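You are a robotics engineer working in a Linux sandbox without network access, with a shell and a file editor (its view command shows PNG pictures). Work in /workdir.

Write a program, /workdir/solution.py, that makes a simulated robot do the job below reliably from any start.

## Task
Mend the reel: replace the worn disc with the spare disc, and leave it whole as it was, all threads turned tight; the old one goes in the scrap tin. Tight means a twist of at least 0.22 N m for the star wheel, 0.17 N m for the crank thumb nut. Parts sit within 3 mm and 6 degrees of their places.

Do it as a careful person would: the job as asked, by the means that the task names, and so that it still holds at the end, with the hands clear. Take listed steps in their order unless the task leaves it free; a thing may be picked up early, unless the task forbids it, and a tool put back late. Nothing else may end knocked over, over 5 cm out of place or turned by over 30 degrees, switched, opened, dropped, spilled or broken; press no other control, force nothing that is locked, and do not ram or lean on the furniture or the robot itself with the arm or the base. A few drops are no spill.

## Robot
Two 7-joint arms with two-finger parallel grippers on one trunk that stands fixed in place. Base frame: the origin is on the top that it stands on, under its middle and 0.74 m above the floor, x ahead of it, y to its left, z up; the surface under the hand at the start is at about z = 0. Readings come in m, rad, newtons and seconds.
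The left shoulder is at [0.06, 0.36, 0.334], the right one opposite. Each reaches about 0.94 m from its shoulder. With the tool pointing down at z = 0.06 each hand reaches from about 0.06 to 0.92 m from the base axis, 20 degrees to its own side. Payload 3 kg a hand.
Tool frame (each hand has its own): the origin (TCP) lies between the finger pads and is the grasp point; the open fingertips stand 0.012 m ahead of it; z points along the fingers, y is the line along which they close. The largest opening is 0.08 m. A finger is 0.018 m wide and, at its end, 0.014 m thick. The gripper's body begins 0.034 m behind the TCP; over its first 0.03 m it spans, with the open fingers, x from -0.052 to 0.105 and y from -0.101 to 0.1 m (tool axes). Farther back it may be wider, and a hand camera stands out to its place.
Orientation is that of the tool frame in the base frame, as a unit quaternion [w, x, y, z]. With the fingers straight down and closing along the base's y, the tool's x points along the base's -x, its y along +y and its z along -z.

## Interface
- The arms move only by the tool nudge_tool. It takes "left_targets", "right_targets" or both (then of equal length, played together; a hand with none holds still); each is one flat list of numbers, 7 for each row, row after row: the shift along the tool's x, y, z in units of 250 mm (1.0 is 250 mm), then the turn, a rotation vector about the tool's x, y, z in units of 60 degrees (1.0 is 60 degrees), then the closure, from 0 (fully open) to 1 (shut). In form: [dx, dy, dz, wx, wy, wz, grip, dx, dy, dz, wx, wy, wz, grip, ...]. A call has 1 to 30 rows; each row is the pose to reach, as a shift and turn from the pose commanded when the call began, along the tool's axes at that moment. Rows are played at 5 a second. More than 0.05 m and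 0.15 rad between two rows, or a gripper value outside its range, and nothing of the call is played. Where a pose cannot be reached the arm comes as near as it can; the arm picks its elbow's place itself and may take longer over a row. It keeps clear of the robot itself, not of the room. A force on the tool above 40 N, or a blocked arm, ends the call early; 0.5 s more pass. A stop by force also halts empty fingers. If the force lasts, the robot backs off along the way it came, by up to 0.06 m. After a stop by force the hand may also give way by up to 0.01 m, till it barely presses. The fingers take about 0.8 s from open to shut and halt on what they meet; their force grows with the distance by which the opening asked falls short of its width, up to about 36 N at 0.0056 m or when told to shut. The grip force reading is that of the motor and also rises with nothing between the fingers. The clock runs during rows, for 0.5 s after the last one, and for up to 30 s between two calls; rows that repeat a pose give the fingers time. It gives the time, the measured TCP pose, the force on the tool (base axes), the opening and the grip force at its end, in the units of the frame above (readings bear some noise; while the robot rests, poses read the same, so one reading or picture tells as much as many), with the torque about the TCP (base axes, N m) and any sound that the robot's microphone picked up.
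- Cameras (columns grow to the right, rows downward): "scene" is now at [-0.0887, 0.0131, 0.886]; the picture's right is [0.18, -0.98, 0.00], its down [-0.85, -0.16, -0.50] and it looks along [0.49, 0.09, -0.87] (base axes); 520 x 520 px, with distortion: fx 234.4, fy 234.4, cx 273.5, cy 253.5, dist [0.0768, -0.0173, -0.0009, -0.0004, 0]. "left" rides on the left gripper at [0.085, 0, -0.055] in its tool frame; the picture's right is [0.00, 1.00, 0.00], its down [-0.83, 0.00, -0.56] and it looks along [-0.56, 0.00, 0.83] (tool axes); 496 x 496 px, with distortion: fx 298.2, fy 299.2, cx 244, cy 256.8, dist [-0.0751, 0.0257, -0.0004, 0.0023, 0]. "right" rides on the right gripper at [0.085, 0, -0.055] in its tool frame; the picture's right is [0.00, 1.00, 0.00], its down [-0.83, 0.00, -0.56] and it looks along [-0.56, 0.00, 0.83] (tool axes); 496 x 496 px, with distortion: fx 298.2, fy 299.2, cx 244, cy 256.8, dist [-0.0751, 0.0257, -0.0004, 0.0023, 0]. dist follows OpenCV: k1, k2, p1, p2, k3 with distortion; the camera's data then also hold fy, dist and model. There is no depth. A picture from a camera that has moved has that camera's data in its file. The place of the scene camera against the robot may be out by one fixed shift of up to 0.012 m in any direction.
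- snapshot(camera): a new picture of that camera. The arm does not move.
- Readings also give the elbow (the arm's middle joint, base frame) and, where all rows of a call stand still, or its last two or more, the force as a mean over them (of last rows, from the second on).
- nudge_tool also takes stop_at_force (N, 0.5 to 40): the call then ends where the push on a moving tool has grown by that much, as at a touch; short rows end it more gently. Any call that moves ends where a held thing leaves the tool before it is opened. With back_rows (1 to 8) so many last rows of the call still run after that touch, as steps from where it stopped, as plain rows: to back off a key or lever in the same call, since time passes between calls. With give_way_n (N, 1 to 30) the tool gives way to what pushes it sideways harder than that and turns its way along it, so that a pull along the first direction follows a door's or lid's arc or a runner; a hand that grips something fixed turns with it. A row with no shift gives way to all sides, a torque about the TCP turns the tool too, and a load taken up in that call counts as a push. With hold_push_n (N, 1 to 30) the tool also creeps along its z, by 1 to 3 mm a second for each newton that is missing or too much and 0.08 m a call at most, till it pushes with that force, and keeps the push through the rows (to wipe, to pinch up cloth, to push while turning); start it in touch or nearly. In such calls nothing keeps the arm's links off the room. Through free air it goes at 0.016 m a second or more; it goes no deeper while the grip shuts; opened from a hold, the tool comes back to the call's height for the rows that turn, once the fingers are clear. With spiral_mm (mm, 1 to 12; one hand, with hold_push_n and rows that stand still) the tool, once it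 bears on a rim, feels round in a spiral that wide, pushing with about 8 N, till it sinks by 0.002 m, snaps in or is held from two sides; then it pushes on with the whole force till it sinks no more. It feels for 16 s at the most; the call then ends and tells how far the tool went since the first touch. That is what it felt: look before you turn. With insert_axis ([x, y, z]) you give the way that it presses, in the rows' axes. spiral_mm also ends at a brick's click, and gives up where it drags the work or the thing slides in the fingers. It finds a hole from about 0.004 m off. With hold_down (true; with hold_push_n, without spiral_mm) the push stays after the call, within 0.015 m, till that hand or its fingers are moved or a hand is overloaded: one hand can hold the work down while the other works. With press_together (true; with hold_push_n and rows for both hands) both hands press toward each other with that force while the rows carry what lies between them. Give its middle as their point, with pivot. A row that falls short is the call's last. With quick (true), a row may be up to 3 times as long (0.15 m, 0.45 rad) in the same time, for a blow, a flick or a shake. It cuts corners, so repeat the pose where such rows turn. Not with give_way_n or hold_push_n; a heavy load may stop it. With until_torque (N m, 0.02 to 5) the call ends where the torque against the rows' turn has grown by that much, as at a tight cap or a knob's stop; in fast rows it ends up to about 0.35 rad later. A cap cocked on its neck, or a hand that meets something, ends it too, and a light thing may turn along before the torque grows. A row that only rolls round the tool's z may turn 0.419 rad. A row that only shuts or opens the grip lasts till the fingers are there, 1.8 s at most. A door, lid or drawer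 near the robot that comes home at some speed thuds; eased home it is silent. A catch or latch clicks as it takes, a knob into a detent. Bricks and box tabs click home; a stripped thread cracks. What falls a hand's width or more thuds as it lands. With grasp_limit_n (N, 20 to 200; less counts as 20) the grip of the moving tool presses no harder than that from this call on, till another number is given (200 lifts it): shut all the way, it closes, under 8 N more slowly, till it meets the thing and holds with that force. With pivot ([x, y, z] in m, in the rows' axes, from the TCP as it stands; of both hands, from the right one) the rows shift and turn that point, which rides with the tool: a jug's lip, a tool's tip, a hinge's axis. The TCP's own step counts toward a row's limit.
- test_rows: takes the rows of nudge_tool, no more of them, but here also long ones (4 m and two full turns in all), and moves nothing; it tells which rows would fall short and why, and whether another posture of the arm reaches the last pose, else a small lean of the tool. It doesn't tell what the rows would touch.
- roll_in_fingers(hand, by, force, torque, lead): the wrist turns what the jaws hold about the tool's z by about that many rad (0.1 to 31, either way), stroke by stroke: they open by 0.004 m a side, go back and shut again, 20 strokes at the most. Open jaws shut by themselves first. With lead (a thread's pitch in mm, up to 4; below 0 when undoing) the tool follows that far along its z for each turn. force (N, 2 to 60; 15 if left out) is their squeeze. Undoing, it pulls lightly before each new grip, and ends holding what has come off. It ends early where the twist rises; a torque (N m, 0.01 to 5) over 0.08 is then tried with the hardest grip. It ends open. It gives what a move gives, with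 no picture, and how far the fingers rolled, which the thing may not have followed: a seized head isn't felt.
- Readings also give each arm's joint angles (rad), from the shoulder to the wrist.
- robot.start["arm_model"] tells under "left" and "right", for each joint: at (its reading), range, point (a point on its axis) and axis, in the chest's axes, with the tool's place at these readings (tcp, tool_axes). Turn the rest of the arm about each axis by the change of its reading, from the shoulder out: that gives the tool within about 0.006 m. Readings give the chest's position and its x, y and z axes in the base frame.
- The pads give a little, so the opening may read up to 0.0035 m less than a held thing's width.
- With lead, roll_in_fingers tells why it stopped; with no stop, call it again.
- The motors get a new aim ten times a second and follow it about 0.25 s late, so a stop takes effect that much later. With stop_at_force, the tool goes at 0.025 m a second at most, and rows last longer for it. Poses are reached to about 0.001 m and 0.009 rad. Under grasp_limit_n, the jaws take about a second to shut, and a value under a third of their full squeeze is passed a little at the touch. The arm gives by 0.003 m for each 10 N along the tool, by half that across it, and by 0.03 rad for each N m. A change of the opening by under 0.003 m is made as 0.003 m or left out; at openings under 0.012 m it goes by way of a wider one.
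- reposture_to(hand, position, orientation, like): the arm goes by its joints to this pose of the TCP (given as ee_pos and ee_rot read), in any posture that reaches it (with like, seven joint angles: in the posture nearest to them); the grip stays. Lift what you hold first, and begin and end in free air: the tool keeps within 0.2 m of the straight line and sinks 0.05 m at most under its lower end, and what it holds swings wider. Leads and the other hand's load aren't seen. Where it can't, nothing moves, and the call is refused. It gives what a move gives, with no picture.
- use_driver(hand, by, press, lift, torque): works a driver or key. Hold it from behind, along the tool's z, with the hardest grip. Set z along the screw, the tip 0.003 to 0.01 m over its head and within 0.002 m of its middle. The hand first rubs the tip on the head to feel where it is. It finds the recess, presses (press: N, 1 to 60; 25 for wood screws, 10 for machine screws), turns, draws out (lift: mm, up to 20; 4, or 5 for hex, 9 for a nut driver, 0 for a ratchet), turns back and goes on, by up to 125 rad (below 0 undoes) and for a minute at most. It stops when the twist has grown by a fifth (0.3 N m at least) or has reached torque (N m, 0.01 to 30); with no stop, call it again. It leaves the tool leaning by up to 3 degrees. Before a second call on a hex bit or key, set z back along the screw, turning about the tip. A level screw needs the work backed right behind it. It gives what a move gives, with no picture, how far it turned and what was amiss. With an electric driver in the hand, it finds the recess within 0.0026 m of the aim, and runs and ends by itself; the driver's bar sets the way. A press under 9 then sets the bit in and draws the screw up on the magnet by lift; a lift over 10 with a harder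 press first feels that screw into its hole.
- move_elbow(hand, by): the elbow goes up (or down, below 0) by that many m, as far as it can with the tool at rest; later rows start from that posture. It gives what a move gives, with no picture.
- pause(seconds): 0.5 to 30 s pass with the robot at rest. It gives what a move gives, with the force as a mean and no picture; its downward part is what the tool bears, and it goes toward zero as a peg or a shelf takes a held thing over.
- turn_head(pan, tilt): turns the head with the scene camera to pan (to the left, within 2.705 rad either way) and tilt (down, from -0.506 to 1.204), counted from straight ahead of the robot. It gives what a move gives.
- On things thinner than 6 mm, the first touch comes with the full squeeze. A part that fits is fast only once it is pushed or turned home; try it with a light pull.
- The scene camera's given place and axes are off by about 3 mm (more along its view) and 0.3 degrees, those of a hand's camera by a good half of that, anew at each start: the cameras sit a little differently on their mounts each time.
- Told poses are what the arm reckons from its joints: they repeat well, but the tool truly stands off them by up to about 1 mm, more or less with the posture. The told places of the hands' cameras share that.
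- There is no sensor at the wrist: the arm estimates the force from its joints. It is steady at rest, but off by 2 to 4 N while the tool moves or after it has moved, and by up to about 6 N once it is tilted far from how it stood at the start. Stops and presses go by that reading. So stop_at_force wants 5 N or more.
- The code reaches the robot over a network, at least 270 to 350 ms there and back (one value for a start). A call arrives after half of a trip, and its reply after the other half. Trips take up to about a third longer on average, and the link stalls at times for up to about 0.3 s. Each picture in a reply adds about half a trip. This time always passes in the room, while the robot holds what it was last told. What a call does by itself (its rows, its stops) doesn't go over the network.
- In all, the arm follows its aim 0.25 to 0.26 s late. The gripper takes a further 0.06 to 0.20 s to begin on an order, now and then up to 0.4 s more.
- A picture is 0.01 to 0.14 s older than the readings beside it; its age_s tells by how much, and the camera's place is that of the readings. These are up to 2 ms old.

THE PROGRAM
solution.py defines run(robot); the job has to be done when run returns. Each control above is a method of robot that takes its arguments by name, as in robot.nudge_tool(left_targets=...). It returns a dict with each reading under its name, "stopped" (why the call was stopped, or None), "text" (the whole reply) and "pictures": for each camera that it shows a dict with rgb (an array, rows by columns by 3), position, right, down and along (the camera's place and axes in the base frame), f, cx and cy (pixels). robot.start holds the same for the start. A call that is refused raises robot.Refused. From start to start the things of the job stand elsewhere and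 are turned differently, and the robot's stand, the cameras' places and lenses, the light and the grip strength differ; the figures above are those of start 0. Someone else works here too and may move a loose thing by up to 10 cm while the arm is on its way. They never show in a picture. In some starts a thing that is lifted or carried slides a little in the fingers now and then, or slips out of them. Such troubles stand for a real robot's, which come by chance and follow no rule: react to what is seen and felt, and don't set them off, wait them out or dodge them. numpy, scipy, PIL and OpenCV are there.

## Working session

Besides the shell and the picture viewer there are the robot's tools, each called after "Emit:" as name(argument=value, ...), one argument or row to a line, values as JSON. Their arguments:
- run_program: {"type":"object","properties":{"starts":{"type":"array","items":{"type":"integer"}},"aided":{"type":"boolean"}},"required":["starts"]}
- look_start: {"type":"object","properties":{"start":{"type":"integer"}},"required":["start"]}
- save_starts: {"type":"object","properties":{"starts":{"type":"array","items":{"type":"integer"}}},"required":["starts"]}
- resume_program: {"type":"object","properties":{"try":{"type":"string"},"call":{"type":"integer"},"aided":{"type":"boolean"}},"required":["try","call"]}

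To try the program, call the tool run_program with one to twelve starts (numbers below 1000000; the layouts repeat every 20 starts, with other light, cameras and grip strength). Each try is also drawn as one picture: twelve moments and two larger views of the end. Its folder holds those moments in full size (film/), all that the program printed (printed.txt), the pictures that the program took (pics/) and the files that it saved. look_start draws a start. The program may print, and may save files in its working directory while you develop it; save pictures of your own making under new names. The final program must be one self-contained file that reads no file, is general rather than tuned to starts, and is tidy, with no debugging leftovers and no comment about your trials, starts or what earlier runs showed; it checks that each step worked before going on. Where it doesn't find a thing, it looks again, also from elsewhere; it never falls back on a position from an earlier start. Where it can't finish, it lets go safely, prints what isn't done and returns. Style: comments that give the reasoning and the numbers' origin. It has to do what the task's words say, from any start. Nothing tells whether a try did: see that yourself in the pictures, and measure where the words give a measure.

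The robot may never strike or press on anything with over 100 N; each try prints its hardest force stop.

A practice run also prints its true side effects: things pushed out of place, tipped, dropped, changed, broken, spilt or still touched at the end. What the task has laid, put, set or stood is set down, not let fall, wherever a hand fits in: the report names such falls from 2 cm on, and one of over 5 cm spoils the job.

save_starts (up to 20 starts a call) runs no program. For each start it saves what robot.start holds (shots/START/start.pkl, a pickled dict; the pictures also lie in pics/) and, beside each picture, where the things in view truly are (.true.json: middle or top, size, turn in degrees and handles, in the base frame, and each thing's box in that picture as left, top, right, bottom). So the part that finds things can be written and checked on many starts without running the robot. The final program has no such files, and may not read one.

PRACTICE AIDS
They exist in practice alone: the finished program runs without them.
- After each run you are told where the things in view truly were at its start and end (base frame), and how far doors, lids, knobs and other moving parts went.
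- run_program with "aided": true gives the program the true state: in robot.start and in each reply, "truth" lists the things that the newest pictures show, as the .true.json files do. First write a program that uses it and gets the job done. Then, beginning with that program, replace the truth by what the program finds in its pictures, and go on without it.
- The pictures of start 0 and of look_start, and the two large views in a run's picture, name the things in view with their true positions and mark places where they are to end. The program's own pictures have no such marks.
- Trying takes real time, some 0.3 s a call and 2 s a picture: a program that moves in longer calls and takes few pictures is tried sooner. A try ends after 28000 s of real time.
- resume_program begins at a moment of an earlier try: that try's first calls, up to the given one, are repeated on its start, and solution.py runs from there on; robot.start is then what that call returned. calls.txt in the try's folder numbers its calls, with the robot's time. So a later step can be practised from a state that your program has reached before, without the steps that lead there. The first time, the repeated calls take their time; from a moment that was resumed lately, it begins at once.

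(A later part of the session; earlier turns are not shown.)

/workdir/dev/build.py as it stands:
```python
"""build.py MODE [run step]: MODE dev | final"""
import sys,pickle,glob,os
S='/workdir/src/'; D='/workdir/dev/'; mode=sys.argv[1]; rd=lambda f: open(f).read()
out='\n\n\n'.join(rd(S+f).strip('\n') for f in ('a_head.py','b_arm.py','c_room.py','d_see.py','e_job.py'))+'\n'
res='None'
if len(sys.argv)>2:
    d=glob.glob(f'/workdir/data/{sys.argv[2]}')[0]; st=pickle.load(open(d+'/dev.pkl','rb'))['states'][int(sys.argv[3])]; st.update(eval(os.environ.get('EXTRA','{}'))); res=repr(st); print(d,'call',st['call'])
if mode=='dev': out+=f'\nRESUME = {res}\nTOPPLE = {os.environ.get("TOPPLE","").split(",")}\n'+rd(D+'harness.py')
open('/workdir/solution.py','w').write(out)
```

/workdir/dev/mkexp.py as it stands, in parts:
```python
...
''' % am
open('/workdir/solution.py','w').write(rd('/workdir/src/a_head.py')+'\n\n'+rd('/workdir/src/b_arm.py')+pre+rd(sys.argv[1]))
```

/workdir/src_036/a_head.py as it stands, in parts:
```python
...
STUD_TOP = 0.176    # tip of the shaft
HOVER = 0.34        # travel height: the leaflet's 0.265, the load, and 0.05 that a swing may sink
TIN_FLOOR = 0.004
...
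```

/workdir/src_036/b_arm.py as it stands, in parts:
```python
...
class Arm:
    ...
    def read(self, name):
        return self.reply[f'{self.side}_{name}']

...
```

```bash
cd /workdir && python - <<'EOF'
p='/workdir/src/a_head.py'; s=open(p).read()
s=s.replace("HOVER = 0.34        # travel height: the leaflet's 0.265, the load, and 0.05 that a swing may sink","HOVER = 0.34        # for swings: the leaflet's 0.265, the fingers, and 0.05 that a swing may sink")
open(p,'w').write(s)
EOF
python dev/build.py final && python dev/lint.py; cat dev/harness.py; cd dev; (python plan_test.py 0 1 2 3 4 5 6 7 8 9 > /tmp/r1.txt 2>&1 &  python plan_test.py 10 11 12 13 14 15 16 17 18 19 > /tmp/r2.txt 2>&1; wait); cat /tmp/r1.txt /tmp/r2.txt | cut -c1-330
```

```text
# ---- dev harness
import pickle, traceback, time
NAMES = {NUT: 'crank thumb nut', CRANK: 'reel crank', STAR: 'star wheel', SLEEVE: 'spacer sleeve', COVER: 'drag cover', PLATE: 'pressure plate',
         WORN: 'worn disc', SPARE: 'spare disc', TIN: 'troll scrap', LEAFLET: 'leaflet', REEL: 'drag cover'}
class Dev: truth = {}; known = {}; queries = []; snaps = 0; job = None; log = None; low = {}; hand = None
def true_place(thing, T):
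    thing = thing.upright or thing; t = T.get(NAMES[thing]) or (T.get('scrap tin') if thing is TIN else None)
    if not t: return None
    c = np.array(t.get('centre', t.get('top')), float); yaw = t['yaw']
    c -= spin(yaw) @ [{CRANK: 0.0125, STAR: 0.00235}.get(thing, 0), 0, 0]
    c[2] = (t.get('foot_top_z') or [0])[0] if thing not in (REEL, TIN, LEAFLET) else 0
    return Place(c, yaw)
def err(thing, place):
    tp = true_place(thing, Dev.truth) or thing in (REEL, LEAFLET) and true_place(thing, Dev.known)
    if not tp or not place: return f'true {tp and tp.at}'
    return f'err {((place.at - tp.at) * 1e3).round(1)} {wrap(place.yaw - tp.yaw, thing.period or 1e-9):.1f} tilt {(Dev.truth.get(NAMES[thing.upright or thing]) or {}).get("tilt")}'
def note(view, thing, guess, reach, turn, kind, score, place):
    tp = true_place(thing, Dev.truth); j = Dev.job
    Dev.queries.append(dict(snap=Dev.snaps, kind=kind, thing=thing.name, guess=guess and (guess.at.copy(), guess.yaw), reach=reach, turn=turn, score=score, found=place and (place.at.copy(), place.yaw),
        true=tp and (tp.at, tp.yaw), truth=Dev.truth, hand=(*j.arm.measured(), j.arm.read('opening')), held=j.held and (j.held.part.name, j.held.anchor.copy(), j.held.twist, j.held.tilt),
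        shift=np.median(j.camera_shifts or [np.zeros(3)], axis=0), places={t.name: (p.at.copy(), p.yaw) for t, p in j.places.items() if p}))
def find(view, thing, guess, reach, turn, least=FOUND):
    score, place = match(view, thing, guess, reach, turn); note(view, thing, guess, reach, turn, 'near', score, place)
    line = f'    find {thing.name} snap {Dev.snaps} score {score:.2f} moved {((place.at - guess.at) * 1e3).round(1)[:2]} {wrap(place.yaw - guess.yaw):.1f} {err(thing, place)}'
    Dev.log.write(line + '\n')
    if score <= least: print(line)
    else: Dev.low[thing.name] = min(Dev.low.get(thing.name, 1), round(score, 2))
    return place if score > least else None
_likeliest, _candidates = likeliest, candidates
def candidates(view, thing, spots, reach):
    found = _candidates(view, thing, spots, reach); Dev.found.append([round(s, 2) for s, _ in found[:2]]); return found
def likeliest(view, thing, spots, reach, least):
    Dev.found = []; fit = _likeliest(view, thing, spots, reach, least); pose, place = fit or (thing, None); note(view, pose, None, None, None, 'any', 0, place)
    line = f'    likeliest {pose.name} snap {Dev.snaps} z {view.eye[2]:.2f} {Dev.found} {np.round(view.colour(bodies_of(pose, place)), 2) if fit else ""} {err(pose, place)}'
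    Dev.log.write(line + '\n')
    if Dev.job.steps: print(line)
    return fit
class Spy:
    def __init__(s, robot): s.r = robot; s.start = robot.start; s.Refused = robot.Refused; s.n = 0; s.log = Dev.log = open('trace.txt', 'w'); s.ymin = 0; s.t = 0; s.spirals = 0
    def __getattr__(s, name):
        f = getattr(s.r, name)
        def call(**kw):
            try: rep = f(**kw)
            except s.r.Refused as e:
                s.log.write(f'REFUSED {name} {e}\n'); print('  REFUSED', name, str(e)[:200]); raise
            s.n += 1; s.spirals += 'spiral_mm' in kw
            if rep.get('stopped') and 'left the tool' in rep['stopped']: print('  SLIP', s.n, np.round(rep['right_ee_pos'], 3), name)
            if name == 'snapshot':
                Dev.snaps += 1; Dev.truth = {t['name']: t for t in rep.get('truth', [])}; Dev.known.update(Dev.truth)
            who = '/'.join(fr.name for fr in traceback.extract_stack()[-6:-1] if fr.name not in ('play', 'call', 'run', 'mend', 'carry_out', '<genexpr>'))
            if 'right_ee_pos' in rep:
                g = lambda v, k=1, n=1: ' '.join('%.*f' % (n, x * k) for x in v)
                w, x, y, z = rep['right_ee_rot']; R = Rotation.from_quat([x, y, z, w]).as_matrix(); s.ymin = min(s.ymin, rep['right_elbow'][1])
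                s.log.write(f"{s.n} t{rep['t']:.0f} {who} p {g(rep['right_ee_pos'], 1000)} h {heading_of(R):.1f} F {g(rep['right_force'])} Tz {rep['right_torque'][2]} w {rep['right_opening'] * 1000:.1f} ff {rep['right_finger_force']}"
                            + (f" q {g(rep['right_joint angles'], 1, 2)}" if name == 'reposture_to' or 'rise' in who else '') + f" {(rep.get('stopped') or '')[-110:]} {rep.get('sound') or ''}\n")
                if rep.get('sound'): print('  SOUND', s.n, rep['sound'])
                s.t = rep['t']
            else: s.log.write(f"{s.n} {who} {name} {rep['text'][:160] if name == 'test_rows' else Dev.snaps}\n")
            s.log.flush()
            return rep
        return call
class DevJob(Job):
    states = {}; i = -1
    def survey(job):
        if not RESUME:
            super().survey(); print('shaft', (job.shaft * 1e3).round(2), 'crank', round(job.bench.crank_yaw, 1), {t.name: err(t, job.places[t]) for t in (SPARE,)}); return
        things = {t.name: t for t in NAMES}; job.i = RESUME['step'] - 1
        job.places.update({things[n]: Place(np.array(a), y) for n, (a, y) in RESUME['places'].items()})
        job.arm.p, job.arm.axes, job.arm.grip, job.ceiling, job.camera_shifts = np.array(RESUME['p']), np.array(RESUME['axes']), RESUME['grip'], RESUME['ceiling'], RESUME['shifts']
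        job.settled = [things[n] for n in RESUME['settled']]; job.bench.crank_yaw = RESUME['crank']; job.way = Approach(np.zeros(3), np.eye(3), None, None, 0)
        if 'lost' in RESUME:
            job.arm.catch_up = job.arm.catch_up; job.arm.p, job.arm.axes = job.arm.measured(); job.arm.jaws(0.036); job.places.pop(things[RESUME['lost']], None); job.missing[things[RESUME['lost']]] = job.arm.p.copy(); job.take_stock()
    def next_step(job):
        todo = super().next_step(); job.i += 1; r = job.robot
        if not job.held: job.states[job.i] = dict(places={t.name: (p.at.tolist(), float(p.yaw)) for t, p in job.places.items()}, p=job.arm.p.tolist(), axes=job.arm.axes.tolist(), grip=float(job.arm.grip), ceiling=float(job.ceiling),
            shifts=np.array(job.camera_shifts).tolist(), crank=job.bench.crank_yaw, settled=[p.name for p in job.settled], step=job.i, call=r.n + (RESUME['call'] if RESUME else 0), arm_model=r.start['arm_model'])
        line = f'{job.i} {todo and todo[0].__name__} {todo and todo[1].name} c{r.n} t{r.t:.0f} sp{r.spirals}'
        Dev.log.write(f'STEP {line} shaft {(job.shaft[:2] * 1000).round(2)}\n'); job.steps.append(line)
        return todo
    def remove(job, part):
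        super().remove(part)
        if part.name in TOPPLE: job.topple(part)
    def drop(job):
        rng = np.random.default_rng(int(job.robot.t * 10)); arm, part = job.arm, job.held.part
        way = next(job.bench.parkings(job.held, part.tilt)); arm.rise(job.ceiling)
        u = (way.p - arm.p) * [1, 1, 0]; u = spin(rng.uniform(-15, 15)) @ u / np.linalg.norm(u); dist = 0.13 * rng.uniform(0, 1) ** 1.5; step = 0.004 + 0.22 * dist; n = round(dist / step)
        try: arm.play([(arm.p + u * step * (i + 1), arm.axes, arm.grip if i < n else 1 - (part.width + 0.008) / 0.08) for i in range(n + 3)])
        except Trouble as e: print(e)
        return dist
    def set_down(job, retake):
        if 'stats' not in TOPPLE: return super().set_down(retake)
        part = job.held.part; dist = job.drop(); job.held = None; job.arm.jaws(0.08); at = job.arm.p.copy()
        v = job.look_down(at, 0.48); note(v, part, None, None, None, 'drop', 0, None); t = Dev.truth.get(NAMES[part])
        if t:
            c = np.array(t['centre']); z = max(0, c[2] - 0.015)
            for h in (0.3, 0.2): v = job.look_down(c, h + z); note(v, part, None, None, None, 'drop', 0, None)
            t = Dev.truth.get(NAMES[part]) or t; c = np.array(t['centre']); job.places[part] = Place(np.r_[c[:2], z], t['yaw'])
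            if job.bench.on_reel(part): job.places[part].at = job.shaft + UP * (THREADS[part].start if part in THREADS else part.seat)
        print(f'DROP {part.name} dist {dist:.3f}', t and (((c - job.shaft) @ spin(job.places[REEL].yaw) * 1e3).round(), 'tilt', t.get('tilt')))
    def scrap(job, part):
        if 'stats' not in TOPPLE: return super().scrap(part)
        job.set_down(0); raise KeyError('enough')
    def topple(job, part):
        rng = np.random.default_rng(int(job.robot.t * 10)); arm, b = job.arm, job.bench; lying = [f for f in FALLEN if f.upright is part][0]; place = job.places[part]
        at, hold, hs = (place.at + spin(place.yaw) @ [0.0528, 0, 0], 0.026, place.yaw + rng.permutation([90, -90])) if part is CRANK else (place.at, 0.0135, ANY_HEADING)
        anchor = np.array([0, 0, 3 * MM]) + hand_axes(0, BACK_LEAN).T @ (-hold * UP)
        way = job.go_over(filter(None, (b.approach(b.heights(0.005, but=part), at, h, BACK_LEAN, anchor, lying.opening) for h in hs)))
        if not way: print('  no way to topple', part.name); return
        arm.jaws(lying.opening); arm.move(way.p + 0.04 * UP); arm.feel(way.p[2]); arm.jaws(0); del job.places[part]; arm.move(arm.p + 0.04 * UP); hts = b.heights(0.01); spots = b.spots(hts, lying.radius)
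        way = job.go_over(filter(None, (b.approach(hts, spots[rng.integers(min(len(spots), 60))], rng.uniform(0, 360), LEAN, lying.anchor(LEAN), lying.opening) for _ in range(300))))
        arm.move(way.p + 0.05 * UP); arm.feel(way.p[2] - 4 * MM); arm.jaws(lying.opening); arm.feel(arm.p[2] + 0.05, 8)
        print('  TOPPLED', part.name, way.p.round(3), 'call', job.robot.n); job.missing[part] = way.p + np.r_[rng.uniform(-0.08, 0.08, 2), 0]; job.take_stock()
    def released_twist(job, part):
        t = super().released_twist(part); print(f'  twist {part.name} {t:.2f} to seat {job.turn_to_seat(part):.0f} call {job.robot.n}'); return t
    def recover(job, trouble):
        print('  at', job.steps[-1:], 'call', job.robot.n); Dev.log.write(f'TROUBLE {trouble}\n')
        if 'stats' in TOPPLE: raise KeyError('trouble')
        super().recover(trouble)
        print('  recovered', job.robot.n, {n: (t.get('centre'), t.get('tilt')) for n, t in Dev.known.items() if t.get('tilt')})
def run(robot):
    np.set_printoptions(suppress=True); robot = Spy(robot); Dev.known.update({t['name']: t for t in robot.start.get('truth', [])}); Dev.truth = dict(Dev.known)
    if RESUME: robot.start = dict(robot.start, arm_model=RESUME['arm_model'])
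    job = Dev.job = DevJob(robot); job.steps = []; t0 = time.process_time()
    try: job.carry_out()
    except Exception: print(traceback.format_exc()[-(30 if 'stats' in TOPPLE else 1200):])
    print('END', job.steps[-1:], 'calls', robot.n, 't', robot.t, 'cpu', round(time.process_time() - t0), 'elbow y', robot.ymin, 'shaft', REEL in job.places and (job.shaft[:2] * 1e3).round(2), 'low', Dev.low)
    pickle.dump(dict(queries=Dev.queries, states=job.states), open('dev.pkl', 'wb'))
== 0
 park thumb nut p [0.24  0.1   0.015] h 180 hover 0.34 margin 0.67
 reel crank p [0.352 0.1   0.175] h -90 hover 0.34 margin 0.80
 park crank p [ 0.52  -0.32   0.014] h -20 hover 0.34 margin 0.56
 park star wheel p [ 0.584 -0.258  0.014] h 120 hover 0.34 margin 0.80
 park sleeve p [0.26  0.18  0.015] h 180 hover 0.34 margin 0.86
 park cover p [ 0.581 -0.102  0.017] h 120 hover 0.34 margin 0.96
 park pressure plate p [ 0.642 -0.361  0.016] h 160 hover 0.34 margin 0.67
 reel worn disc p [0.351 0.102 0.112] h -60 hover 0.34 margin 1.13
 tin p [ 0.419 -0.177  0.028] h 164 hover 0.34 margin 0.84
 spare p [ 0.293 -0.066  0.016] h 181 hover 0.34 margin 0.72
 look p [0.332 0.134 0.387] h -60 hover 0.39 margin 1.43 | t 11.2
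== 1
 park thumb nut p [ 0.6   -0.1    0.015] h -60 hover 0.34 margin 1.04
 reel crank p [0.55  0.002 0.175] h 0 hover 0.34 margin 1.05
 park crank p [ 0.44  -0.14   0.014] h -80 hover 0.34 margin 0.49
 park star wheel p [ 0.517 -0.137  0.014] h 220 hover 0.34 margin 0.72
 park sleeve p [ 0.6   -0.16   0.015] h -80 hover 0.34 margin 0.96
 park cover p [ 0.522 -0.241  0.017] h 140 hover 0.34 margin 1.04
 park pressure plate p [ 0.6   -0.282  0.016] h 100 hover 0.34 margin 1.03
 reel worn disc p [0.549 0.003 0.112] h -45 hover 0.34 margin 1.12
 tin p [0.699 0.062 0.028] h 117 hover 0.34 margin 0.50
 spare p [ 0.775 -0.141  0.016] h -26 hover 0.34 margin 0.75
 look p [0.53  0.036 0.387] h -60 hover 0.39 margin 1.44 | t 5.3
== 2
 park thumb nut p [0.42  0.    0.015] h 180 hover 0.34 margin 0.72
 reel crank p [0.55  0.002 0.175] h 0 hover 0.34 margin 1.05
 park crank p [ 0.7   -0.22   0.014] h 240 hover 0.34 margin 0.92
 park star wheel p [ 0.644 -0.338  0.014] h 120 hover 0.34 margin 0.99
 park sleeve p [ 0.56  -0.32   0.015] h 120 hover 0.34 margin 0.69
 park cover p [ 0.48  -0.318  0.017] h -80 hover 0.34 margin 0.60
 park pressure plate p [ 0.4   -0.278  0.016] h -80 hover 0.34 margin 0.47
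 reel worn disc p [0.549 0.003 0.112] h -45 hover 0.34 margin 1.12
 tin p [ 0.753 -0.05   0.028] h 82 hover 0.34 margin 0.52
 spare p [ 0.555 -0.12   0.016] h 115 hover 0.34 margin 1.03
 look p [0.53  0.036 0.387] h -60 hover 0.39 margin 1.44 | t 6.7
== 3
 park thumb nut p [0.24  0.1   0.015] h 180 hover 0.34 margin 0.67
 reel crank p [0.352 0.1   0.175] h -90 hover 0.34 margin 0.80
 park crank p [ 0.54  -0.32   0.014] h 220 hover 0.34 margin 0.63
 park star wheel p [0.24  0.184 0.014] h 180 hover 0.34 margin 0.83
 park sleeve p [ 0.48  -0.28   0.015] h 200 hover 0.34 margin 0.45
 park cover p [ 0.4   -0.318  0.017] h 260 hover 0.34 margin 0.52
 park pressure plate p [ 0.641 -0.302  0.016] h 120 hover 0.34 margin 0.86
 reel worn disc p [0.351 0.102 0.112] h -60 hover 0.34 margin 1.13
 tin p [ 0.413 -0.126  0.028] h -21 hover 0.28 margin 0.31
 spare p [ 0.208 -0.067  0.016] h 242 hover 0.34 margin 0.69
 look p [0.332 0.134 0.387] h -60 hover 0.39 margin 1.43 | t 10.8
== 4
 park thumb nut p [ 0.5   -0.1    0.015] h 260 hover 0.34 margin 0.73
 reel crank p [0.55  0.002 0.175] h 0 hover 0.34 margin 1.05
 park crank p [ 0.5   -0.22   0.014] h 0 hover 0.34 margin 0.56
 park star wheel p [ 0.42  -0.076  0.014] h 180 hover 0.34 margin 0.55
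 park sleeve p [ 0.52  -0.16   0.015] h -60 hover 0.34 margin 0.69
 park cover p [ 0.561 -0.302  0.017] h 120 hover 0.34 margin 1.03
 park pressure plate p [ 0.48  -0.342  0.016] h 80 hover 0.34 margin 0.53
 reel worn disc p [0.549 0.003 0.112] h -45 hover 0.34 margin 1.12
 tin p [0.712 0.053 0.028] h 101 hover 0.34 margin 0.59
 spare p [ 0.697 -0.134  0.016] h -20 hover 0.34 margin 0.91
 look p [0.53  0.036 0.387] h -60 hover 0.39 margin 1.44 | t 5.0
== 5
 park thumb nut p [ 0.48  -0.2    0.015] h 200 hover 0.34 margin 0.52
 reel crank p [0.352 0.1   0.175] h -90 hover 0.34 margin 0.80
 park crank p [ 0.5   -0.32   0.014] h 240 hover 0.34 margin 0.50
 park star wheel p [0.24  0.084 0.014] h 180 hover 0.34 margin 0.62
 park sleeve p [0.26  0.18  0.015] h 180 hover 0.34 margin 0.86
 park cover p [ 0.42  -0.298  0.017] h -80 hover 0.34 margin 0.48
 park pressure plate p [ 0.562 -0.361  0.016] h 160 hover 0.34 margin 0.90
 reel worn disc p [0.351 0.102 0.112] h -60 hover 0.34 margin 1.13
 tin p [ 0.426 -0.037  0.032] h 143 hover 0.34 margin 0.91
 spare p [ 0.282 -0.094  0.016] h -61 hover 0.28 margin 0.52
 look p [0.332 0.134 0.387] h -60 hover 0.39 margin 1.43 | t 11.2
== 6
 park thumb nut p [ 0.44  -0.08   0.015] h 0 hover 0.34 margin 0.59
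 reel crank p [0.55  0.002 0.175] h 0 hover 0.34 margin 1.05
 park crank p [ 0.46  -0.2    0.014] h 20 hover 0.34 margin 0.47
 park star wheel p [ 0.524 -0.258  0.014] h 120 hover 0.34 margin 0.61
 park sleeve p [ 0.44  -0.14   0.015] h -40 hover 0.34 margin 0.49
 park cover p [ 0.6   -0.322  0.017] h 100 hover 0.34 margin 1.02
 park pressure plate p [ 0.48  -0.342  0.016] h 80 hover 0.34 margin 0.53
 reel worn disc p [0.549 0.003 0.112] h -45 hover 0.34 margin 1.12
 tin p [ 0.718 -0.013  0.028] h 78 hover 0.34 margin 0.47
 spare p [ 0.608 -0.115  0.016] h 130 hover 0.34 margin 0.86
 look p [0.53  0.036 0.387] h -60 hover 0.39 margin 1.44 | t 6.4
== 7
 park thumb nut p [ 0.48  -0.06   0.015] h 200 hover 0.34 margin 0.74
 reel crank p [0.352 0.1   0.175] h -90 hover 0.34 margin 0.80
 park crank p [ 0.46  -0.18   0.014] h -20 hover 0.34 margin 0.49
 park star wheel p [ 0.517 -0.277  0.014] h 220 hover 0.34 margin 0.57
 park sleeve p [ 0.42  -0.06   0.015] h 140 hover 0.34 margin 0.58
 park cover p [ 0.42  -0.302  0.017] h 100 hover 0.34 margin 0.49
 park pressure plate p [ 0.562 -0.361  0.016] h 160 hover 0.34 margin 0.90
 reel worn disc p [0.351 0.102 0.112] h -60 hover 0.34 margin 1.13
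 tin p [ 0.251 -0.155  0.028] h 133 hover 0.34 margin 0.25
 spare p [0.27  0.027 0.016] h -17 hover 0.34 margin 0.59
 look p [0.332 0.134 0.387] h -60 hover 0.39 margin 1.43 | t 6.1
== 8
 park thumb nut p [ 0.48  -0.24   0.015] h 220 hover 0.34 margin 0.48
 reel crank p [0.302 0.15  0.175] h -90 hover 0.34 margin 0.88
 park crank p [ 0.58  -0.3    0.014] h 120 hover 0.34 margin 0.77
 park star wheel p [ 0.484 -0.319  0.014] h 100 hover 0.34 margin 0.45
 park sleeve p [ 0.64  -0.28   0.015] h 160 hover 0.34 margin 1.00
 park cover p [ 0.382 -0.361  0.017] h 140 hover 0.34 margin 0.59
 park pressure plate p [ 0.341 -0.278  0.016] h 240 hover 0.34 margin 0.49
 reel worn disc p [0.304 0.149 0.112] h 165 hover 0.34 margin 1.12
 tin p [ 0.317 -0.022  0.028] h 27 hover 0.22 margin 0.28
 spare p [ 0.306 -0.16   0.016] h 155 hover 0.34 margin 0.49
 look p [0.342 0.15  0.387] h 180 hover 0.39 margin 1.21 | t 12.8
== 9
 park thumb nut p [ 0.56  -0.1    0.015] h 260 hover 0.34 margin 0.91
 reel crank p [0.302 0.15  0.175] h -90 hover 0.34 margin 0.88
 park crank p [ 0.5   -0.24   0.014] h 180 hover 0.34 margin 0.55
 park star wheel p [ 0.484 -0.319  0.014] h 100 hover 0.34 margin 0.45
 park sleeve p [ 0.54  -0.18   0.015] h 220 hover 0.34 margin 0.73
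 park cover p [ 0.382 -0.361  0.017] h 140 hover 0.34 margin 0.59
 park pressure plate p [ 0.562 -0.359  0.016] h 200 hover 0.34 margin 0.90
 reel worn disc p [0.304 0.149 0.112] h 165 hover 0.34 margin 1.12
 tin p [ 0.38  -0.115  0.028] h 195 hover 0.34 margin 0.91
 spare NONE
   spare 0 p [0.332 0.005 0.017] h 239 hover 0.34 margin 0.54
   via p [ 0.6   -0.24   0.017] h 160 hover 0.34 margin 0.87
 look p [0.342 0.15  0.387] h 180 hover 0.39 margin 1.21 | t 23.8
== 10
 park thumb nut p [0.24  0.1   0.015] h 180 hover 0.34 margin 0.67
 reel crank p [0.352 0.1   0.175] h -90 hover 0.34 margin 0.80
 park crank p [ 0.52  -0.16   0.014] h 140 hover 0.34 margin 0.69
 park star wheel p [ 0.48  -0.236  0.014] h 180 hover 0.34 margin 0.49
 park sleeve p [0.26  0.18  0.015] h 180 hover 0.34 margin 0.86
 park cover p [ 0.38  -0.258  0.017] h -80 hover 0.34 margin 0.46
 park pressure plate p [ 0.422 -0.341  0.016] h 160 hover 0.34 margin 0.78
 reel worn disc p [0.351 0.102 0.112] h -60 hover 0.34 margin 1.13
 tin p [ 0.385 -0.055  0.032] h 12 hover 0.28 margin 0.29
 spare p [ 0.257 -0.076  0.016] h -67 hover 0.34 margin 0.60
 look p [0.332 0.134 0.387] h -60 hover 0.39 margin 1.43 | t 9.6
== 11
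 park thumb nut p [ 0.52  -0.2    0.015] h -80 hover 0.34 margin 0.64
 reel crank p [0.352 0.1   0.175] h -90 hover 0.34 margin 0.80
 park crank p [ 0.52  -0.32   0.014] h -20 hover 0.34 margin 0.56
 park star wheel p [ 0.584 -0.258  0.014] h 120 hover 0.34 margin 0.80
 park sleeve p [ 0.64  -0.2    0.015] h 260 hover 0.34 margin 1.04
 park cover p [ 0.4   -0.298  0.017] h 260 hover 0.34 margin 0.54
 park pressure plate p [ 0.642 -0.361  0.016] h 160 hover 0.34 margin 0.67
 reel worn disc p [0.351 0.102 0.112] h -60 hover 0.34 margin 1.13
 tin p [ 0.366 -0.129  0.032] h 254 hover 0.34 margin 0.79
 spare p [0.28  0.08  0.016] h -4 hover 0.34 margin 0.65
 look p [0.332 0.134 0.387] h -60 hover 0.39 margin 1.43 | t 15.1
== 12
 park thumb nut p [0.26  0.1   0.015] h 240 hover 0.34 margin 0.69
 reel crank p [0.352 0.2   0.175] h -90 hover 0.34 margin 1.14
 park crank p [0.6   0.    0.014] h 240 hover 0.34 margin 0.94
 park star wheel p [0.24  0.184 0.014] h 180 hover 0.34 margin 0.83
 park sleeve p [ 0.62  -0.08   0.015] h 160 hover 0.34 margin 0.99
 park cover p [0.182 0.059 0.017] h 160 hover 0.34 margin 0.65
 park pressure plate p [ 0.561 -0.122  0.016] h 120 hover 0.34 margin 1.00
 reel worn disc p [0.35  0.2   0.112] h 0 hover 0.34 margin 1.06
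 tin p [ 0.248 -0.133  0.032] h 231 hover 0.34 margin 0.56
 spare p [ 0.416 -0.001  0.016] h 151 hover 0.34 margin 1.02
 look p [0.392 0.2   0.387] h 180 hover 0.39 margin 1.00 | t 8.9
== 13
 park thumb nut p [0.24  0.08  0.015] h 180 hover 0.34 margin 0.61
 reel crank p [0.352 0.1   0.175] h -90 hover 0.34 margin 0.80
 park crank p [ 0.54  -0.2    0.014] h 0 hover 0.34 margin 0.71
 park star wheel p [ 0.504 -0.278  0.014] h 120 hover 0.34 margin 0.53
 park sleeve p [0.26  0.18  0.015] h 180 hover 0.34 margin 0.86
 park cover p [ 0.4   -0.258  0.017] h 260 hover 0.34 margin 0.60
 park pressure plate p [ 0.542 -0.361  0.016] h 160 hover 0.34 margin 0.95
 reel worn disc p [0.351 0.102 0.112] h -60 hover 0.34 margin 1.13
 tin p [ 0.435 -0.057  0.028] h 188 hover 0.34 margin 1.00
 spare p [ 0.319 -0.101  0.016] h -54 hover 0.28 margin 0.49
 look p [0.332 0.134 0.387] h -60 hover 0.39 margin 1.43 | t 9.9
== 14
 park thumb nut p [ 0.6   -0.1    0.015] h -60 hover 0.34 margin 1.04
 reel crank p [0.55  0.002 0.175] h 0 hover 0.34 margin 1.05
 park crank p [ 0.44  -0.14   0.014] h 200 hover 0.34 margin 0.49
 park star wheel p [ 0.504 -0.198  0.014] h 120 hover 0.34 margin 0.60
 park sleeve p [ 0.54  -0.12   0.015] h 240 hover 0.34 margin 0.81
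 park cover p [ 0.6   -0.182  0.017] h 100 hover 0.34 margin 0.96
 park pressure plate p [ 0.541 -0.282  0.016] h 120 hover 0.34 margin 0.99
 reel worn disc p [0.549 0.003 0.112] h -45 hover 0.34 margin 1.12
 tin p [ 0.878 -0.133  0.032] h 66 hover 0.34 margin 0.26
 spare p [0.745 0.007 0.016] h 91 hover 0.34 margin 0.54
 look p [0.53  0.036 0.387] h -60 hover 0.39 margin 1.44 | t 5.2
== 15
 park thumb nut p [ 0.42  -0.04   0.015] h 240 hover 0.34 margin 0.63
 reel crank p [0.55  0.002 0.175] h 0 hover 0.34 margin 1.05
 park crank p [ 0.52  -0.26   0.014] h 260 hover 0.34 margin 0.59
 park star wheel p [ 0.423 -0.117  0.014] h 140 hover 0.34 margin 0.48
 park sleeve p [ 0.58  -0.28   0.015] h 220 hover 0.34 margin 0.78
 park cover p [ 0.44  -0.238  0.017] h -80 hover 0.34 margin 0.63
 park pressure plate p [ 0.64  -0.322  0.016] h 100 hover 0.34 margin 0.94
 reel worn disc p [0.549 0.003 0.112] h -45 hover 0.34 margin 1.12
 tin p [ 0.602 -0.106  0.028] h 114 hover 0.34 margin 0.97
 spare NONE
   spare 0 NONE
   spare 30 p [0.668 0.028 0.016] h 147 hover 0.34 margin 0.53
   via p [ 0.7   -0.259  0.016] h -80 hover 0.34 margin 0.90
 look p [0.53  0.036 0.387] h -60 hover 0.39 margin 1.44 | t 6.1
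== 16
 park thumb nut p [ 0.58  -0.02   0.015] h 260 hover 0.34 margin 1.00
 reel crank p [0.302 0.15  0.175] h -90 hover 0.34 margin 0.88
 park crank p [ 0.5   -0.28   0.014] h -40 hover 0.34 margin 0.52
 park star wheel p [ 0.577 -0.097  0.014] h 220 hover 0.34 margin 0.98
 park sleeve p [ 0.54  -0.24   0.015] h 260 hover 0.34 margin 0.67
 park cover p [ 0.4   -0.322  0.017] h 100 hover 0.34 margin 0.45
 park pressure plate p [ 0.602 -0.201  0.016] h 160 hover 0.34 margin 0.78
 reel worn disc p [0.304 0.149 0.112] h 165 hover 0.34 margin 1.12
 tin p [ 0.411 -0.124  0.028] h 156 hover 0.34 margin 0.83
 spare p [0.278 0.001 0.016] h 140 hover 0.34 margin 0.56
 look p [0.342 0.15  0.387] h 180 hover 0.39 margin 1.21 | t 16.9
== 17
 park thumb nut p [ 0.5   -0.1    0.015] h 240 hover 0.34 margin 0.72
 reel crank p [0.55  0.002 0.175] h 0 hover 0.34 margin 1.05
 park crank p [ 0.5   -0.22   0.014] h 120 hover 0.34 margin 0.56
 park star wheel p [ 0.42  -0.096  0.014] h 180 hover 0.34 margin 0.51
 park sleeve p [ 0.54  -0.16   0.015] h 140 hover 0.34 margin 0.76
 park cover p [ 0.542 -0.321  0.017] h 140 hover 0.34 margin 1.00
 park pressure plate p [ 0.621 -0.278  0.016] h 240 hover 0.34 margin 0.84
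 reel worn disc p [0.549 0.003 0.112] h -45 hover 0.34 margin 1.12
 tin p [0.712 0.084 0.028] h 98 hover 0.34 margin 0.52
 spare p [ 0.717 -0.125  0.016] h -26 hover 0.34 margin 0.86
 look p [0.53  0.036 0.387] h -60 hover 0.39 margin 1.44 | t 6.8
== 18
 park thumb nut p [ 0.48  -0.12   0.015] h 260 hover 0.34 margin 0.63
 reel crank p [0.302 0.05  0.175] h -90 hover 0.34 margin 0.56
 park crank p [ 0.48  -0.24   0.014] h 0 hover 0.34 margin 0.48
 park star wheel p [ 0.484 -0.319  0.014] h 100 hover 0.34 margin 0.45
 park sleeve p [ 0.46  -0.18   0.015] h 120 hover 0.34 margin 0.49
 park cover p [ 0.36  -0.218  0.017] h 260 hover 0.34 margin 0.57
 park pressure plate p [ 0.381 -0.322  0.016] h 120 hover 0.34 margin 0.49
 reel worn disc p [0.303 0.052 0.112] h 255 hover 0.34 margin 1.15
 tin NONE
   tin upright NONE
   via p [ 0.562 -0.361  0.016] h 160 hover 0.34 margin 0.90
 spare p [ 0.314 -0.06   0.016] h 107 hover 0.28 margin 0.24
 look p [0.302 0.09  0.387] h 270 hover 0.39 margin 1.27 | t 16.1
== 19
 park thumb nut p [0.24  0.08  0.015] h 180 hover 0.34 margin 0.61
 reel crank p [0.352 0.1   0.175] h -90 hover 0.34 margin 0.80
 park crank p [ 0.56  -0.24   0.014] h -40 hover 0.34 margin 0.74
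 park star wheel p [ 0.484 -0.279  0.014] h 100 hover 0.34 margin 0.47
 park sleeve p [0.26  0.18  0.015] h 180 hover 0.34 margin 0.86
 park cover p [ 0.402 -0.341  0.017] h 160 hover 0.34 margin 0.71
 park pressure plate p [ 0.562 -0.341  0.016] h 140 hover 0.34 margin 0.95
 reel worn disc p [0.351 0.102 0.112] h -60 hover 0.34 margin 1.13
 tin p [ 0.313 -0.128  0.028] h -86 hover 0.34 margin 0.60
 spare p [ 0.427 -0.082  0.016] h 158 hover 0.34 margin 0.96
 look p [0.332 0.134 0.387] h -60 hover 0.39 margin 1.43 | t 9.6
```

```bash
cd /workdir && python dev/build.py dev && tail -n +1580 solution.py | head -8 | cut -c1-120
```

```text
            print(f'Stopped, as {trouble}. Not in place: {", ".join(left) or "nothing"}.')
            self.give_up(trouble)
        self.arm.rise(self.ceiling)


def run(robot):
    Job(robot).carry_out()
```

Emit:
run_program(
  starts=[90,92,94,98],
  aided=true,
)

```text
start 90: the program ran to its end; ended at 1157 s after 514 calls; force stops 0; side effects: none; picture: runs/037_start90/film.png
truly, at the start (base frame, m): spare disc middle [0.258, -0.078, 0.005], turned 153.0 degrees; drag cover middle [0.352, 0.1, 0.115], turned -90.0 degrees; reel crank middle [0.352, 0.087, 0.18], turned -90.0 degrees; star wheel middle [0.352, 0.098, 0.154], turned -90.0 degrees; crank thumb nut middle [0.352, 0.1, 0.177], turned -90.0 degrees; troll scrap top [0.387, -0.055, 0.004], turned 122.0 degrees; leaflet middle [0.62, 0.169, 0.133], turned -94.0 degrees
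truly, at the end (base frame, m): drag cover middle [0.352, 0.1, 0.115], turned -99.0 degrees; reel crank middle [0.352, 0.087, 0.18], turned -90.0 degrees; star wheel middle [0.35, 0.101, 0.154], turned 143.0 degrees; crank thumb nut middle [0.24, 0.12, 0.008], turned 3.0 degrees; worn disc middle [0.389, -0.055, 0.009], turned -10.0 degrees; troll scrap top [0.387, -0.055, 0.004], turned 122.0 degrees; scrap tin middle [0.387, -0.055, 0.014], turned 122.0 degrees; leaflet middle [0.62, 0.169, 0.133], turned -94.0 degrees
shaft [351.82 100.77   0.  ] crank -90.2 {'spare disc': 'err [ 0.3 -0.6  0. ] 0.0 tilt 0'}
  twist star wheel 0.69 to seat 0 call 451
The star wheel is tight at 0.69 N m.
Setback: the hand cannot get at the thumb nut
  at ['14 fit thumb nut c476 t1087 sp3'] call 477
  recovered 481 {}
Setback: the hand cannot get at the thumb nut
  at ['15 fit thumb nut c481 t1097 sp3'] call 481
  recovered 485 {}
Setback: the hand cannot get at the thumb nut
  at ['16 fit thumb nut c485 t1104 sp3'] call 485
    find thumb nut snap 61 score 0.26 moved [-6.  -7.7] 0.0 err [-4.3 -8.   0. ] -0.0 tilt 0
  recovered 492 {}
Setback: the hand cannot get at the thumb nut
  at ['17 fit thumb nut c492 t1115 sp3'] call 492
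    find thumb nut snap 63 score 0.25 moved [-4.8 -8.1] 0.0 err [-4.4 -8.7  0. ] -0.0 tilt 0
  recovered 499 {}
Setback: the hand cannot get at the thumb nut
  at ['18 fit thumb nut c499 t1126 sp3'] call 499
    find thumb nut snap 65 score 0.22 moved [-3.8 -9. ] 0.0 err [-3.8 -9.3  0. ] -0.0 tilt 0
  recovered 506 {}
Setback: the hand cannot get at the thumb nut
  at ['19 fit thumb nut c506 t1138 sp3'] call 506
    find thumb nut snap 67 score 0.24 moved [-4.8 -8.1] 0.0 err [-5.2 -9.   0. ] -0.0 tilt 0
  recovered 513 {}
Stopped, as the hand cannot get at the thumb nut. Not in place: thumb nut.
END ['20 fit thumb nut c513 t1152 sp3'] calls 514 t 1157.2 cpu 97 elbow y -0.397 shaft [351.69  99.98] low {'leaflet': 0.68, 'thumb nut': 0.33, 'crank': 0.43, 'star wheel': 0.41, 'sleeve': 0.35, 'cover': 0.43, 'pressure plate': 0.53, 'worn disc': 0.61, 'scrap tin': 0.46, 'spare disc': 0.39}

start 92: the program ran to its end; ended at 1062 s after 519 calls; force stops 0; side effects: none; picture: runs/037_start92/film.png
truly, at the start (base frame, m): spare disc middle [0.414, 0.0, 0.005], turned -119.0 degrees; drag cover middle [0.352, 0.2, 0.115], turned -90.0 degrees; reel crank middle [0.352, 0.187, 0.18], turned -90.0 degrees; star wheel middle [0.352, 0.198, 0.154], turned -90.0 degrees; crank thumb nut middle [0.352, 0.2, 0.177], turned -90.0 degrees; troll scrap top [0.247, -0.135, 0.004], turned -29.0 degrees; leaflet middle [0.622, 0.323, 0.133], turned -97.0 degrees
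truly, at the end (base frame, m): spare disc middle [0.353, 0.2, 0.1], turned -110.0 degrees; drag cover middle [0.352, 0.2, 0.115], turned 170.0 degrees; spacer sleeve middle [0.352, 0.2, 0.141], turned -81.0 degrees; reel crank middle [0.607, -0.011, 0.019], turned -60.0 degrees; star wheel middle [0.243, 0.179, 0.006], turned -57.0 degrees; crank thumb nut middle [0.26, 0.1, 0.008], turned 63.0 degrees; worn disc middle [0.24, -0.141, 0.009], turned 140.0 degrees; troll scrap top [0.247, -0.135, 0.004], turned -29.0 degrees
err [0.  0.8 0. ] 0.0 tilt 0
    find pressure plate snap 37 score 0.02 moved [ 1.6 -9. ] 0.0 err [-91.7 -10.1   0. ] -0.0 tilt 0
    find pressure plate snap 38 score 0.02 moved [ -2.4 -15.1] 0.0 err [-95.8 -16.2   0. ] -0.0 tilt 0
    likeliest sleeve snap 39 z 0.30 [[0.22, 0.17], [0.26, 0.15]] [-0.26  0.14] err [ 225.8 -144.2    0. ] -0.0 tilt 0
    likeliest sleeve snap 40 z 0.20 [[0.14], [0.13]]  true False
    likeliest sleeve snap 41 z 0.30 [[0.44, 0.15], [0.28, 0.19]] [-0.38  0.27] err [-1.  -0.7  0. ] -0.0 tilt 0
    likeliest sleeve snap 42 z 0.20 [[0.78], [0.18]] [0.09 0.29] err [-0.2  0.3  0. ] -0.0 tilt 0
    likeliest pressure plate snap 43 z 0.48 [[0.57, 0.57]] [ 0.33 -0.47] err [-1.1 -0.8  0. ] 0.0 tilt 0
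    likeliest pressure plate snap 44 z 0.30 [[0.66]] [ 0.35 -0.48] err [0.3 0.4 0. ] 0.0 tilt 0
  recovered 393 {}
Setback: the hand cannot get at the star wheel
  at ['13 fit star wheel c457 t978 sp1'] call 458
    find thumb nut snap 60 score 0.02 moved [ 9.1 18.5] 0.0 err [10.1 18.6  0. ] -0.0 tilt 0
  recovered 468 {}
Setback: the hand cannot get at the star wheel
  at ['14 fit star wheel c468 t992 sp1'] call 468
    find thumb nut snap 63 score 0.02 moved [ 9.3 18. ] 0.0 err [ 9.9 17.4  0. ] -0.0 tilt 0
  recovered 478 {}
Setback: the hand cannot get at the star wheel
  at ['15 fit star wheel c478 t1006 sp1'] call 478
    find thumb nut snap 66 score 0.00 moved [ 14.5 -19.5] 0.0 err [ 15.  -19.6   0. ] -0.0 tilt 0
  recovered 488 {}
Setback: the hand cannot get at the star wheel
  at ['16 fit star wheel c488 t1019 sp1'] call 488
    find thumb nut snap 69 score 0.03 moved [ 9. 19.] 0.0 err [ 9.5 18.5  0. ] -0.0 tilt 0
  recovered 498 {}
Setback: the hand cannot get at the star wheel
  at ['17 fit star wheel c498 t1033 sp1'] call 498
    find thumb nut snap 72 score 0.00 moved [ 19.5 -19.1] 0.0 err [ 20.  -19.7   0. ] -0.0 tilt 0
  recovered 508 {}
Setback: the hand cannot get at the star wheel
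  at ['18 fit star wheel c508 t1046 sp1'] call 508
    find thumb nut snap 75 score 0.01 moved [ 9.8 18. ] 0.0 err [10.4 17.4  0. ] -0.0 tilt 0
  recovered 518 {}
Stopped, as the hand cannot get at the star wheel. Not in place: star wheel, crank, thumb nut.
END ['19 fit star wheel c518 t1059 sp1'] calls 519 t 1062.0 cpu 91 elbow y -0.3821 shaft [352.1  199.63] low {'leaflet': 0.69, 'thumb nut': 0.33, 'crank': 0.41, 'star wheel': 0.4, 'sleeve': 0.42, 'cover': 0.41, 'pressure plate': 0.53, 'worn disc': 0.64, 'scrap tin': 0.44, 'spare disc': 0.39}

start 94: the program ran to its end; ended at 1354 s after 632 calls; force stops 0; side effects: none; picture: runs/037_start94/film.png
truly, at the start (base frame, m): spare disc middle [0.745, 0.009, 0.005], turned -89.0 degrees; drag cover middle [0.55, 0.002, 0.115], turned 0.0 degrees; spacer sleeve middle [0.55, 0.002, 0.141], turned 0.0 degrees; reel crank middle [0.563, 0.002, 0.18], turned 0.0 degrees; star wheel middle [0.552, 0.002, 0.154], turned 0.0 degrees; crank thumb nut middle [0.55, 0.002, 0.177], turned 0.0 degrees; troll scrap top [0.879, -0.131, 0.004], turned 176.0 degrees; leaflet middle [0.546, 0.27, 0.133], turned -7.0 degrees
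truly, at the end (base frame, m): spare disc middle [0.55, 0.002, 0.101], turned -54.0 degrees; drag cover middle [0.549, 0.002, 0.115], turned 0.0 degrees; spacer sleeve middle [0.55, 0.002, 0.141], turned -52.0 degrees; reel crank middle [0.563, 0.002, 0.18], turned 0.0 degrees; star wheel middle [0.548, 0.002, 0.154], turned -170.0 degrees; crank thumb nut middle [0.55, 0.002, 0.177], turned 80.0 degrees; worn disc middle [0.883, -0.123, 0.009], turned 135.0 degrees; troll scrap top [0.879, -0.131, 0.004], turned 176.0 degrees; scrap tin middle [0.879, -0.131, 0.014], turned 176.0 degrees
shaft [549.15   2.33   0.  ] crank 0.0 {'spare disc': 'err [0.3 0.4 0. ] -0.0 tilt 0'}
  REFUSED reposture_to it found no way there; nothing moved
  REFUSED reposture_to it found no way there; nothing moved
  twist star wheel 0.80 to seat 0 call 467
The star wheel is tight at 0.80 N m.
  twist thumb nut 0.31 to seat 0 call 607
  twist thumb nut 0.39 to seat 0 call 617
The thumb nut is tight at 0.39 N m.
The reel is mended, and the worn disc is in the tin.
END ['15 None None c621 t1342 sp4'] calls 630 t 1353.7 cpu 69 elbow y -0.396 shaft [549.63   2.04] low {'leaflet': 0.69, 'thumb nut': 0.33, 'crank': 0.38, 'star wheel': 0.36, 'sleeve': 0.35, 'cover': 0.38, 'pressure plate': 0.53, 'worn disc': 0.53, 'scrap tin': 0.5, 'spare disc': 0.42}

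start 98: the program ran to its end; ended at 453 s after 223 calls; force stops 0; side effects: none; picture: runs/037_start98/film.png
truly, at the start (base frame, m): spare disc middle [0.313, -0.058, 0.005], turned 117.0 degrees; drag cover middle [0.302, 0.05, 0.115], turned -90.0 degrees; reel crank middle [0.302, 0.037, 0.18], turned -90.0 degrees; star wheel middle [0.302, 0.048, 0.154], turned -90.0 degrees; crank thumb nut middle [0.302, 0.05, 0.177], turned -90.0 degrees; troll scrap top [0.172, 0.004, 0.004], turned 115.0 degrees; leaflet middle [0.577, 0.157, 0.133], turned -106.0 degrees
truly, at the end (base frame, m): spare disc middle [0.313, -0.058, 0.005], turned 117.0 degrees; drag cover middle [0.302, 0.05, 0.115], turned -90.0 degrees; spacer sleeve middle [0.302, 0.05, 0.141], turned -90.0 degrees; reel crank middle [0.316, -0.076, 0.011], turned 17.0 degrees; star wheel middle [0.302, 0.048, 0.154], turned -90.0 degrees; crank thumb nut middle [0.48, -0.121, 0.008], turned 53.0 degrees; troll scrap top [0.172, 0.004, 0.004], turned 115.0 degrees; leaflet middle [0.577, 0.157, 0.133], turned -106.0 degrees
shaft [301.87  49.37   0.  ] crank -90.0 {'spare disc': 'err [-0.3 -0.3  0. ] 0.0 tilt 0'}
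  SLIP 163 [ 0.35  -0.028  0.181] nudge_tool
Setback: a part slipped out of the fingers
  at ['1 remove crank c152 t308 sp0'] call 163
    likeliest fallen crank snap 15 z 0.48 [[0.33, 0.31], [0.38, 0.35], [0.62, 0.41]] [ 0.31 -0.32] err [49.4 20.9  2. ] 89.9 tilt 94
    likeliest fallen crank snap 16 z 0.30 [[0.26], [0.47], [0.67]] [ 0.37 -0.33] err [49.7 21.7  2. ] 89.5 tilt 94
  recovered 179 {'reel crank': ([0.316, -0.076, 0.011], 94)}
Setback: the hand cannot get at the fallen crank
  at ['2 stand_up fallen crank c179 t379 sp0'] call 179
  recovered 187 {'reel crank': ([0.316, -0.076, 0.011], 94)}
Setback: the hand cannot get at the fallen crank
  at ['3 stand_up fallen crank c187 t410 sp0'] call 187
  recovered 194 {'reel crank': ([0.316, -0.076, 0.011], 94)}
Setback: the hand cannot get at the fallen crank
  at ['4 stand_up fallen crank c194 t419 sp0'] call 194
  recovered 201 {'reel crank': ([0.316, -0.076, 0.011], 94)}
Setback: the hand cannot get at the fallen crank
  at ['5 stand_up fallen crank c201 t427 sp0'] call 201
  recovered 208 {'reel crank': ([0.316, -0.076, 0.011], 94)}
Setback: the hand cannot get at the fallen crank
  at ['6 stand_up fallen crank c208 t435 sp0'] call 208
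  recovered 215 {'reel crank': ([0.316, -0.076, 0.011], 94)}
Setback: the hand cannot get at the fallen crank
  at ['7 stand_up fallen crank c215 t443 sp0'] call 215
  recovered 222 {'reel crank': ([0.316, -0.076, 0.011], 94)}
Stopped, as the hand cannot get at the fallen crank. Not in place: worn disc, spare disc, pressure plate, cover, sleeve, star wheel, crank, thumb nut.
END ['8 stand_up fallen crank c222 t451 sp0'] calls 223 t 452.5 cpu 146 elbow y -0.377 shaft [301.78  50.22] low {'leaflet': 0.68, 'thumb nut': 0.33, 'crank': 0.45, 'scrap tin': 0.48, 'spare disc': 0.58, 'fallen crank': 0.52}
```

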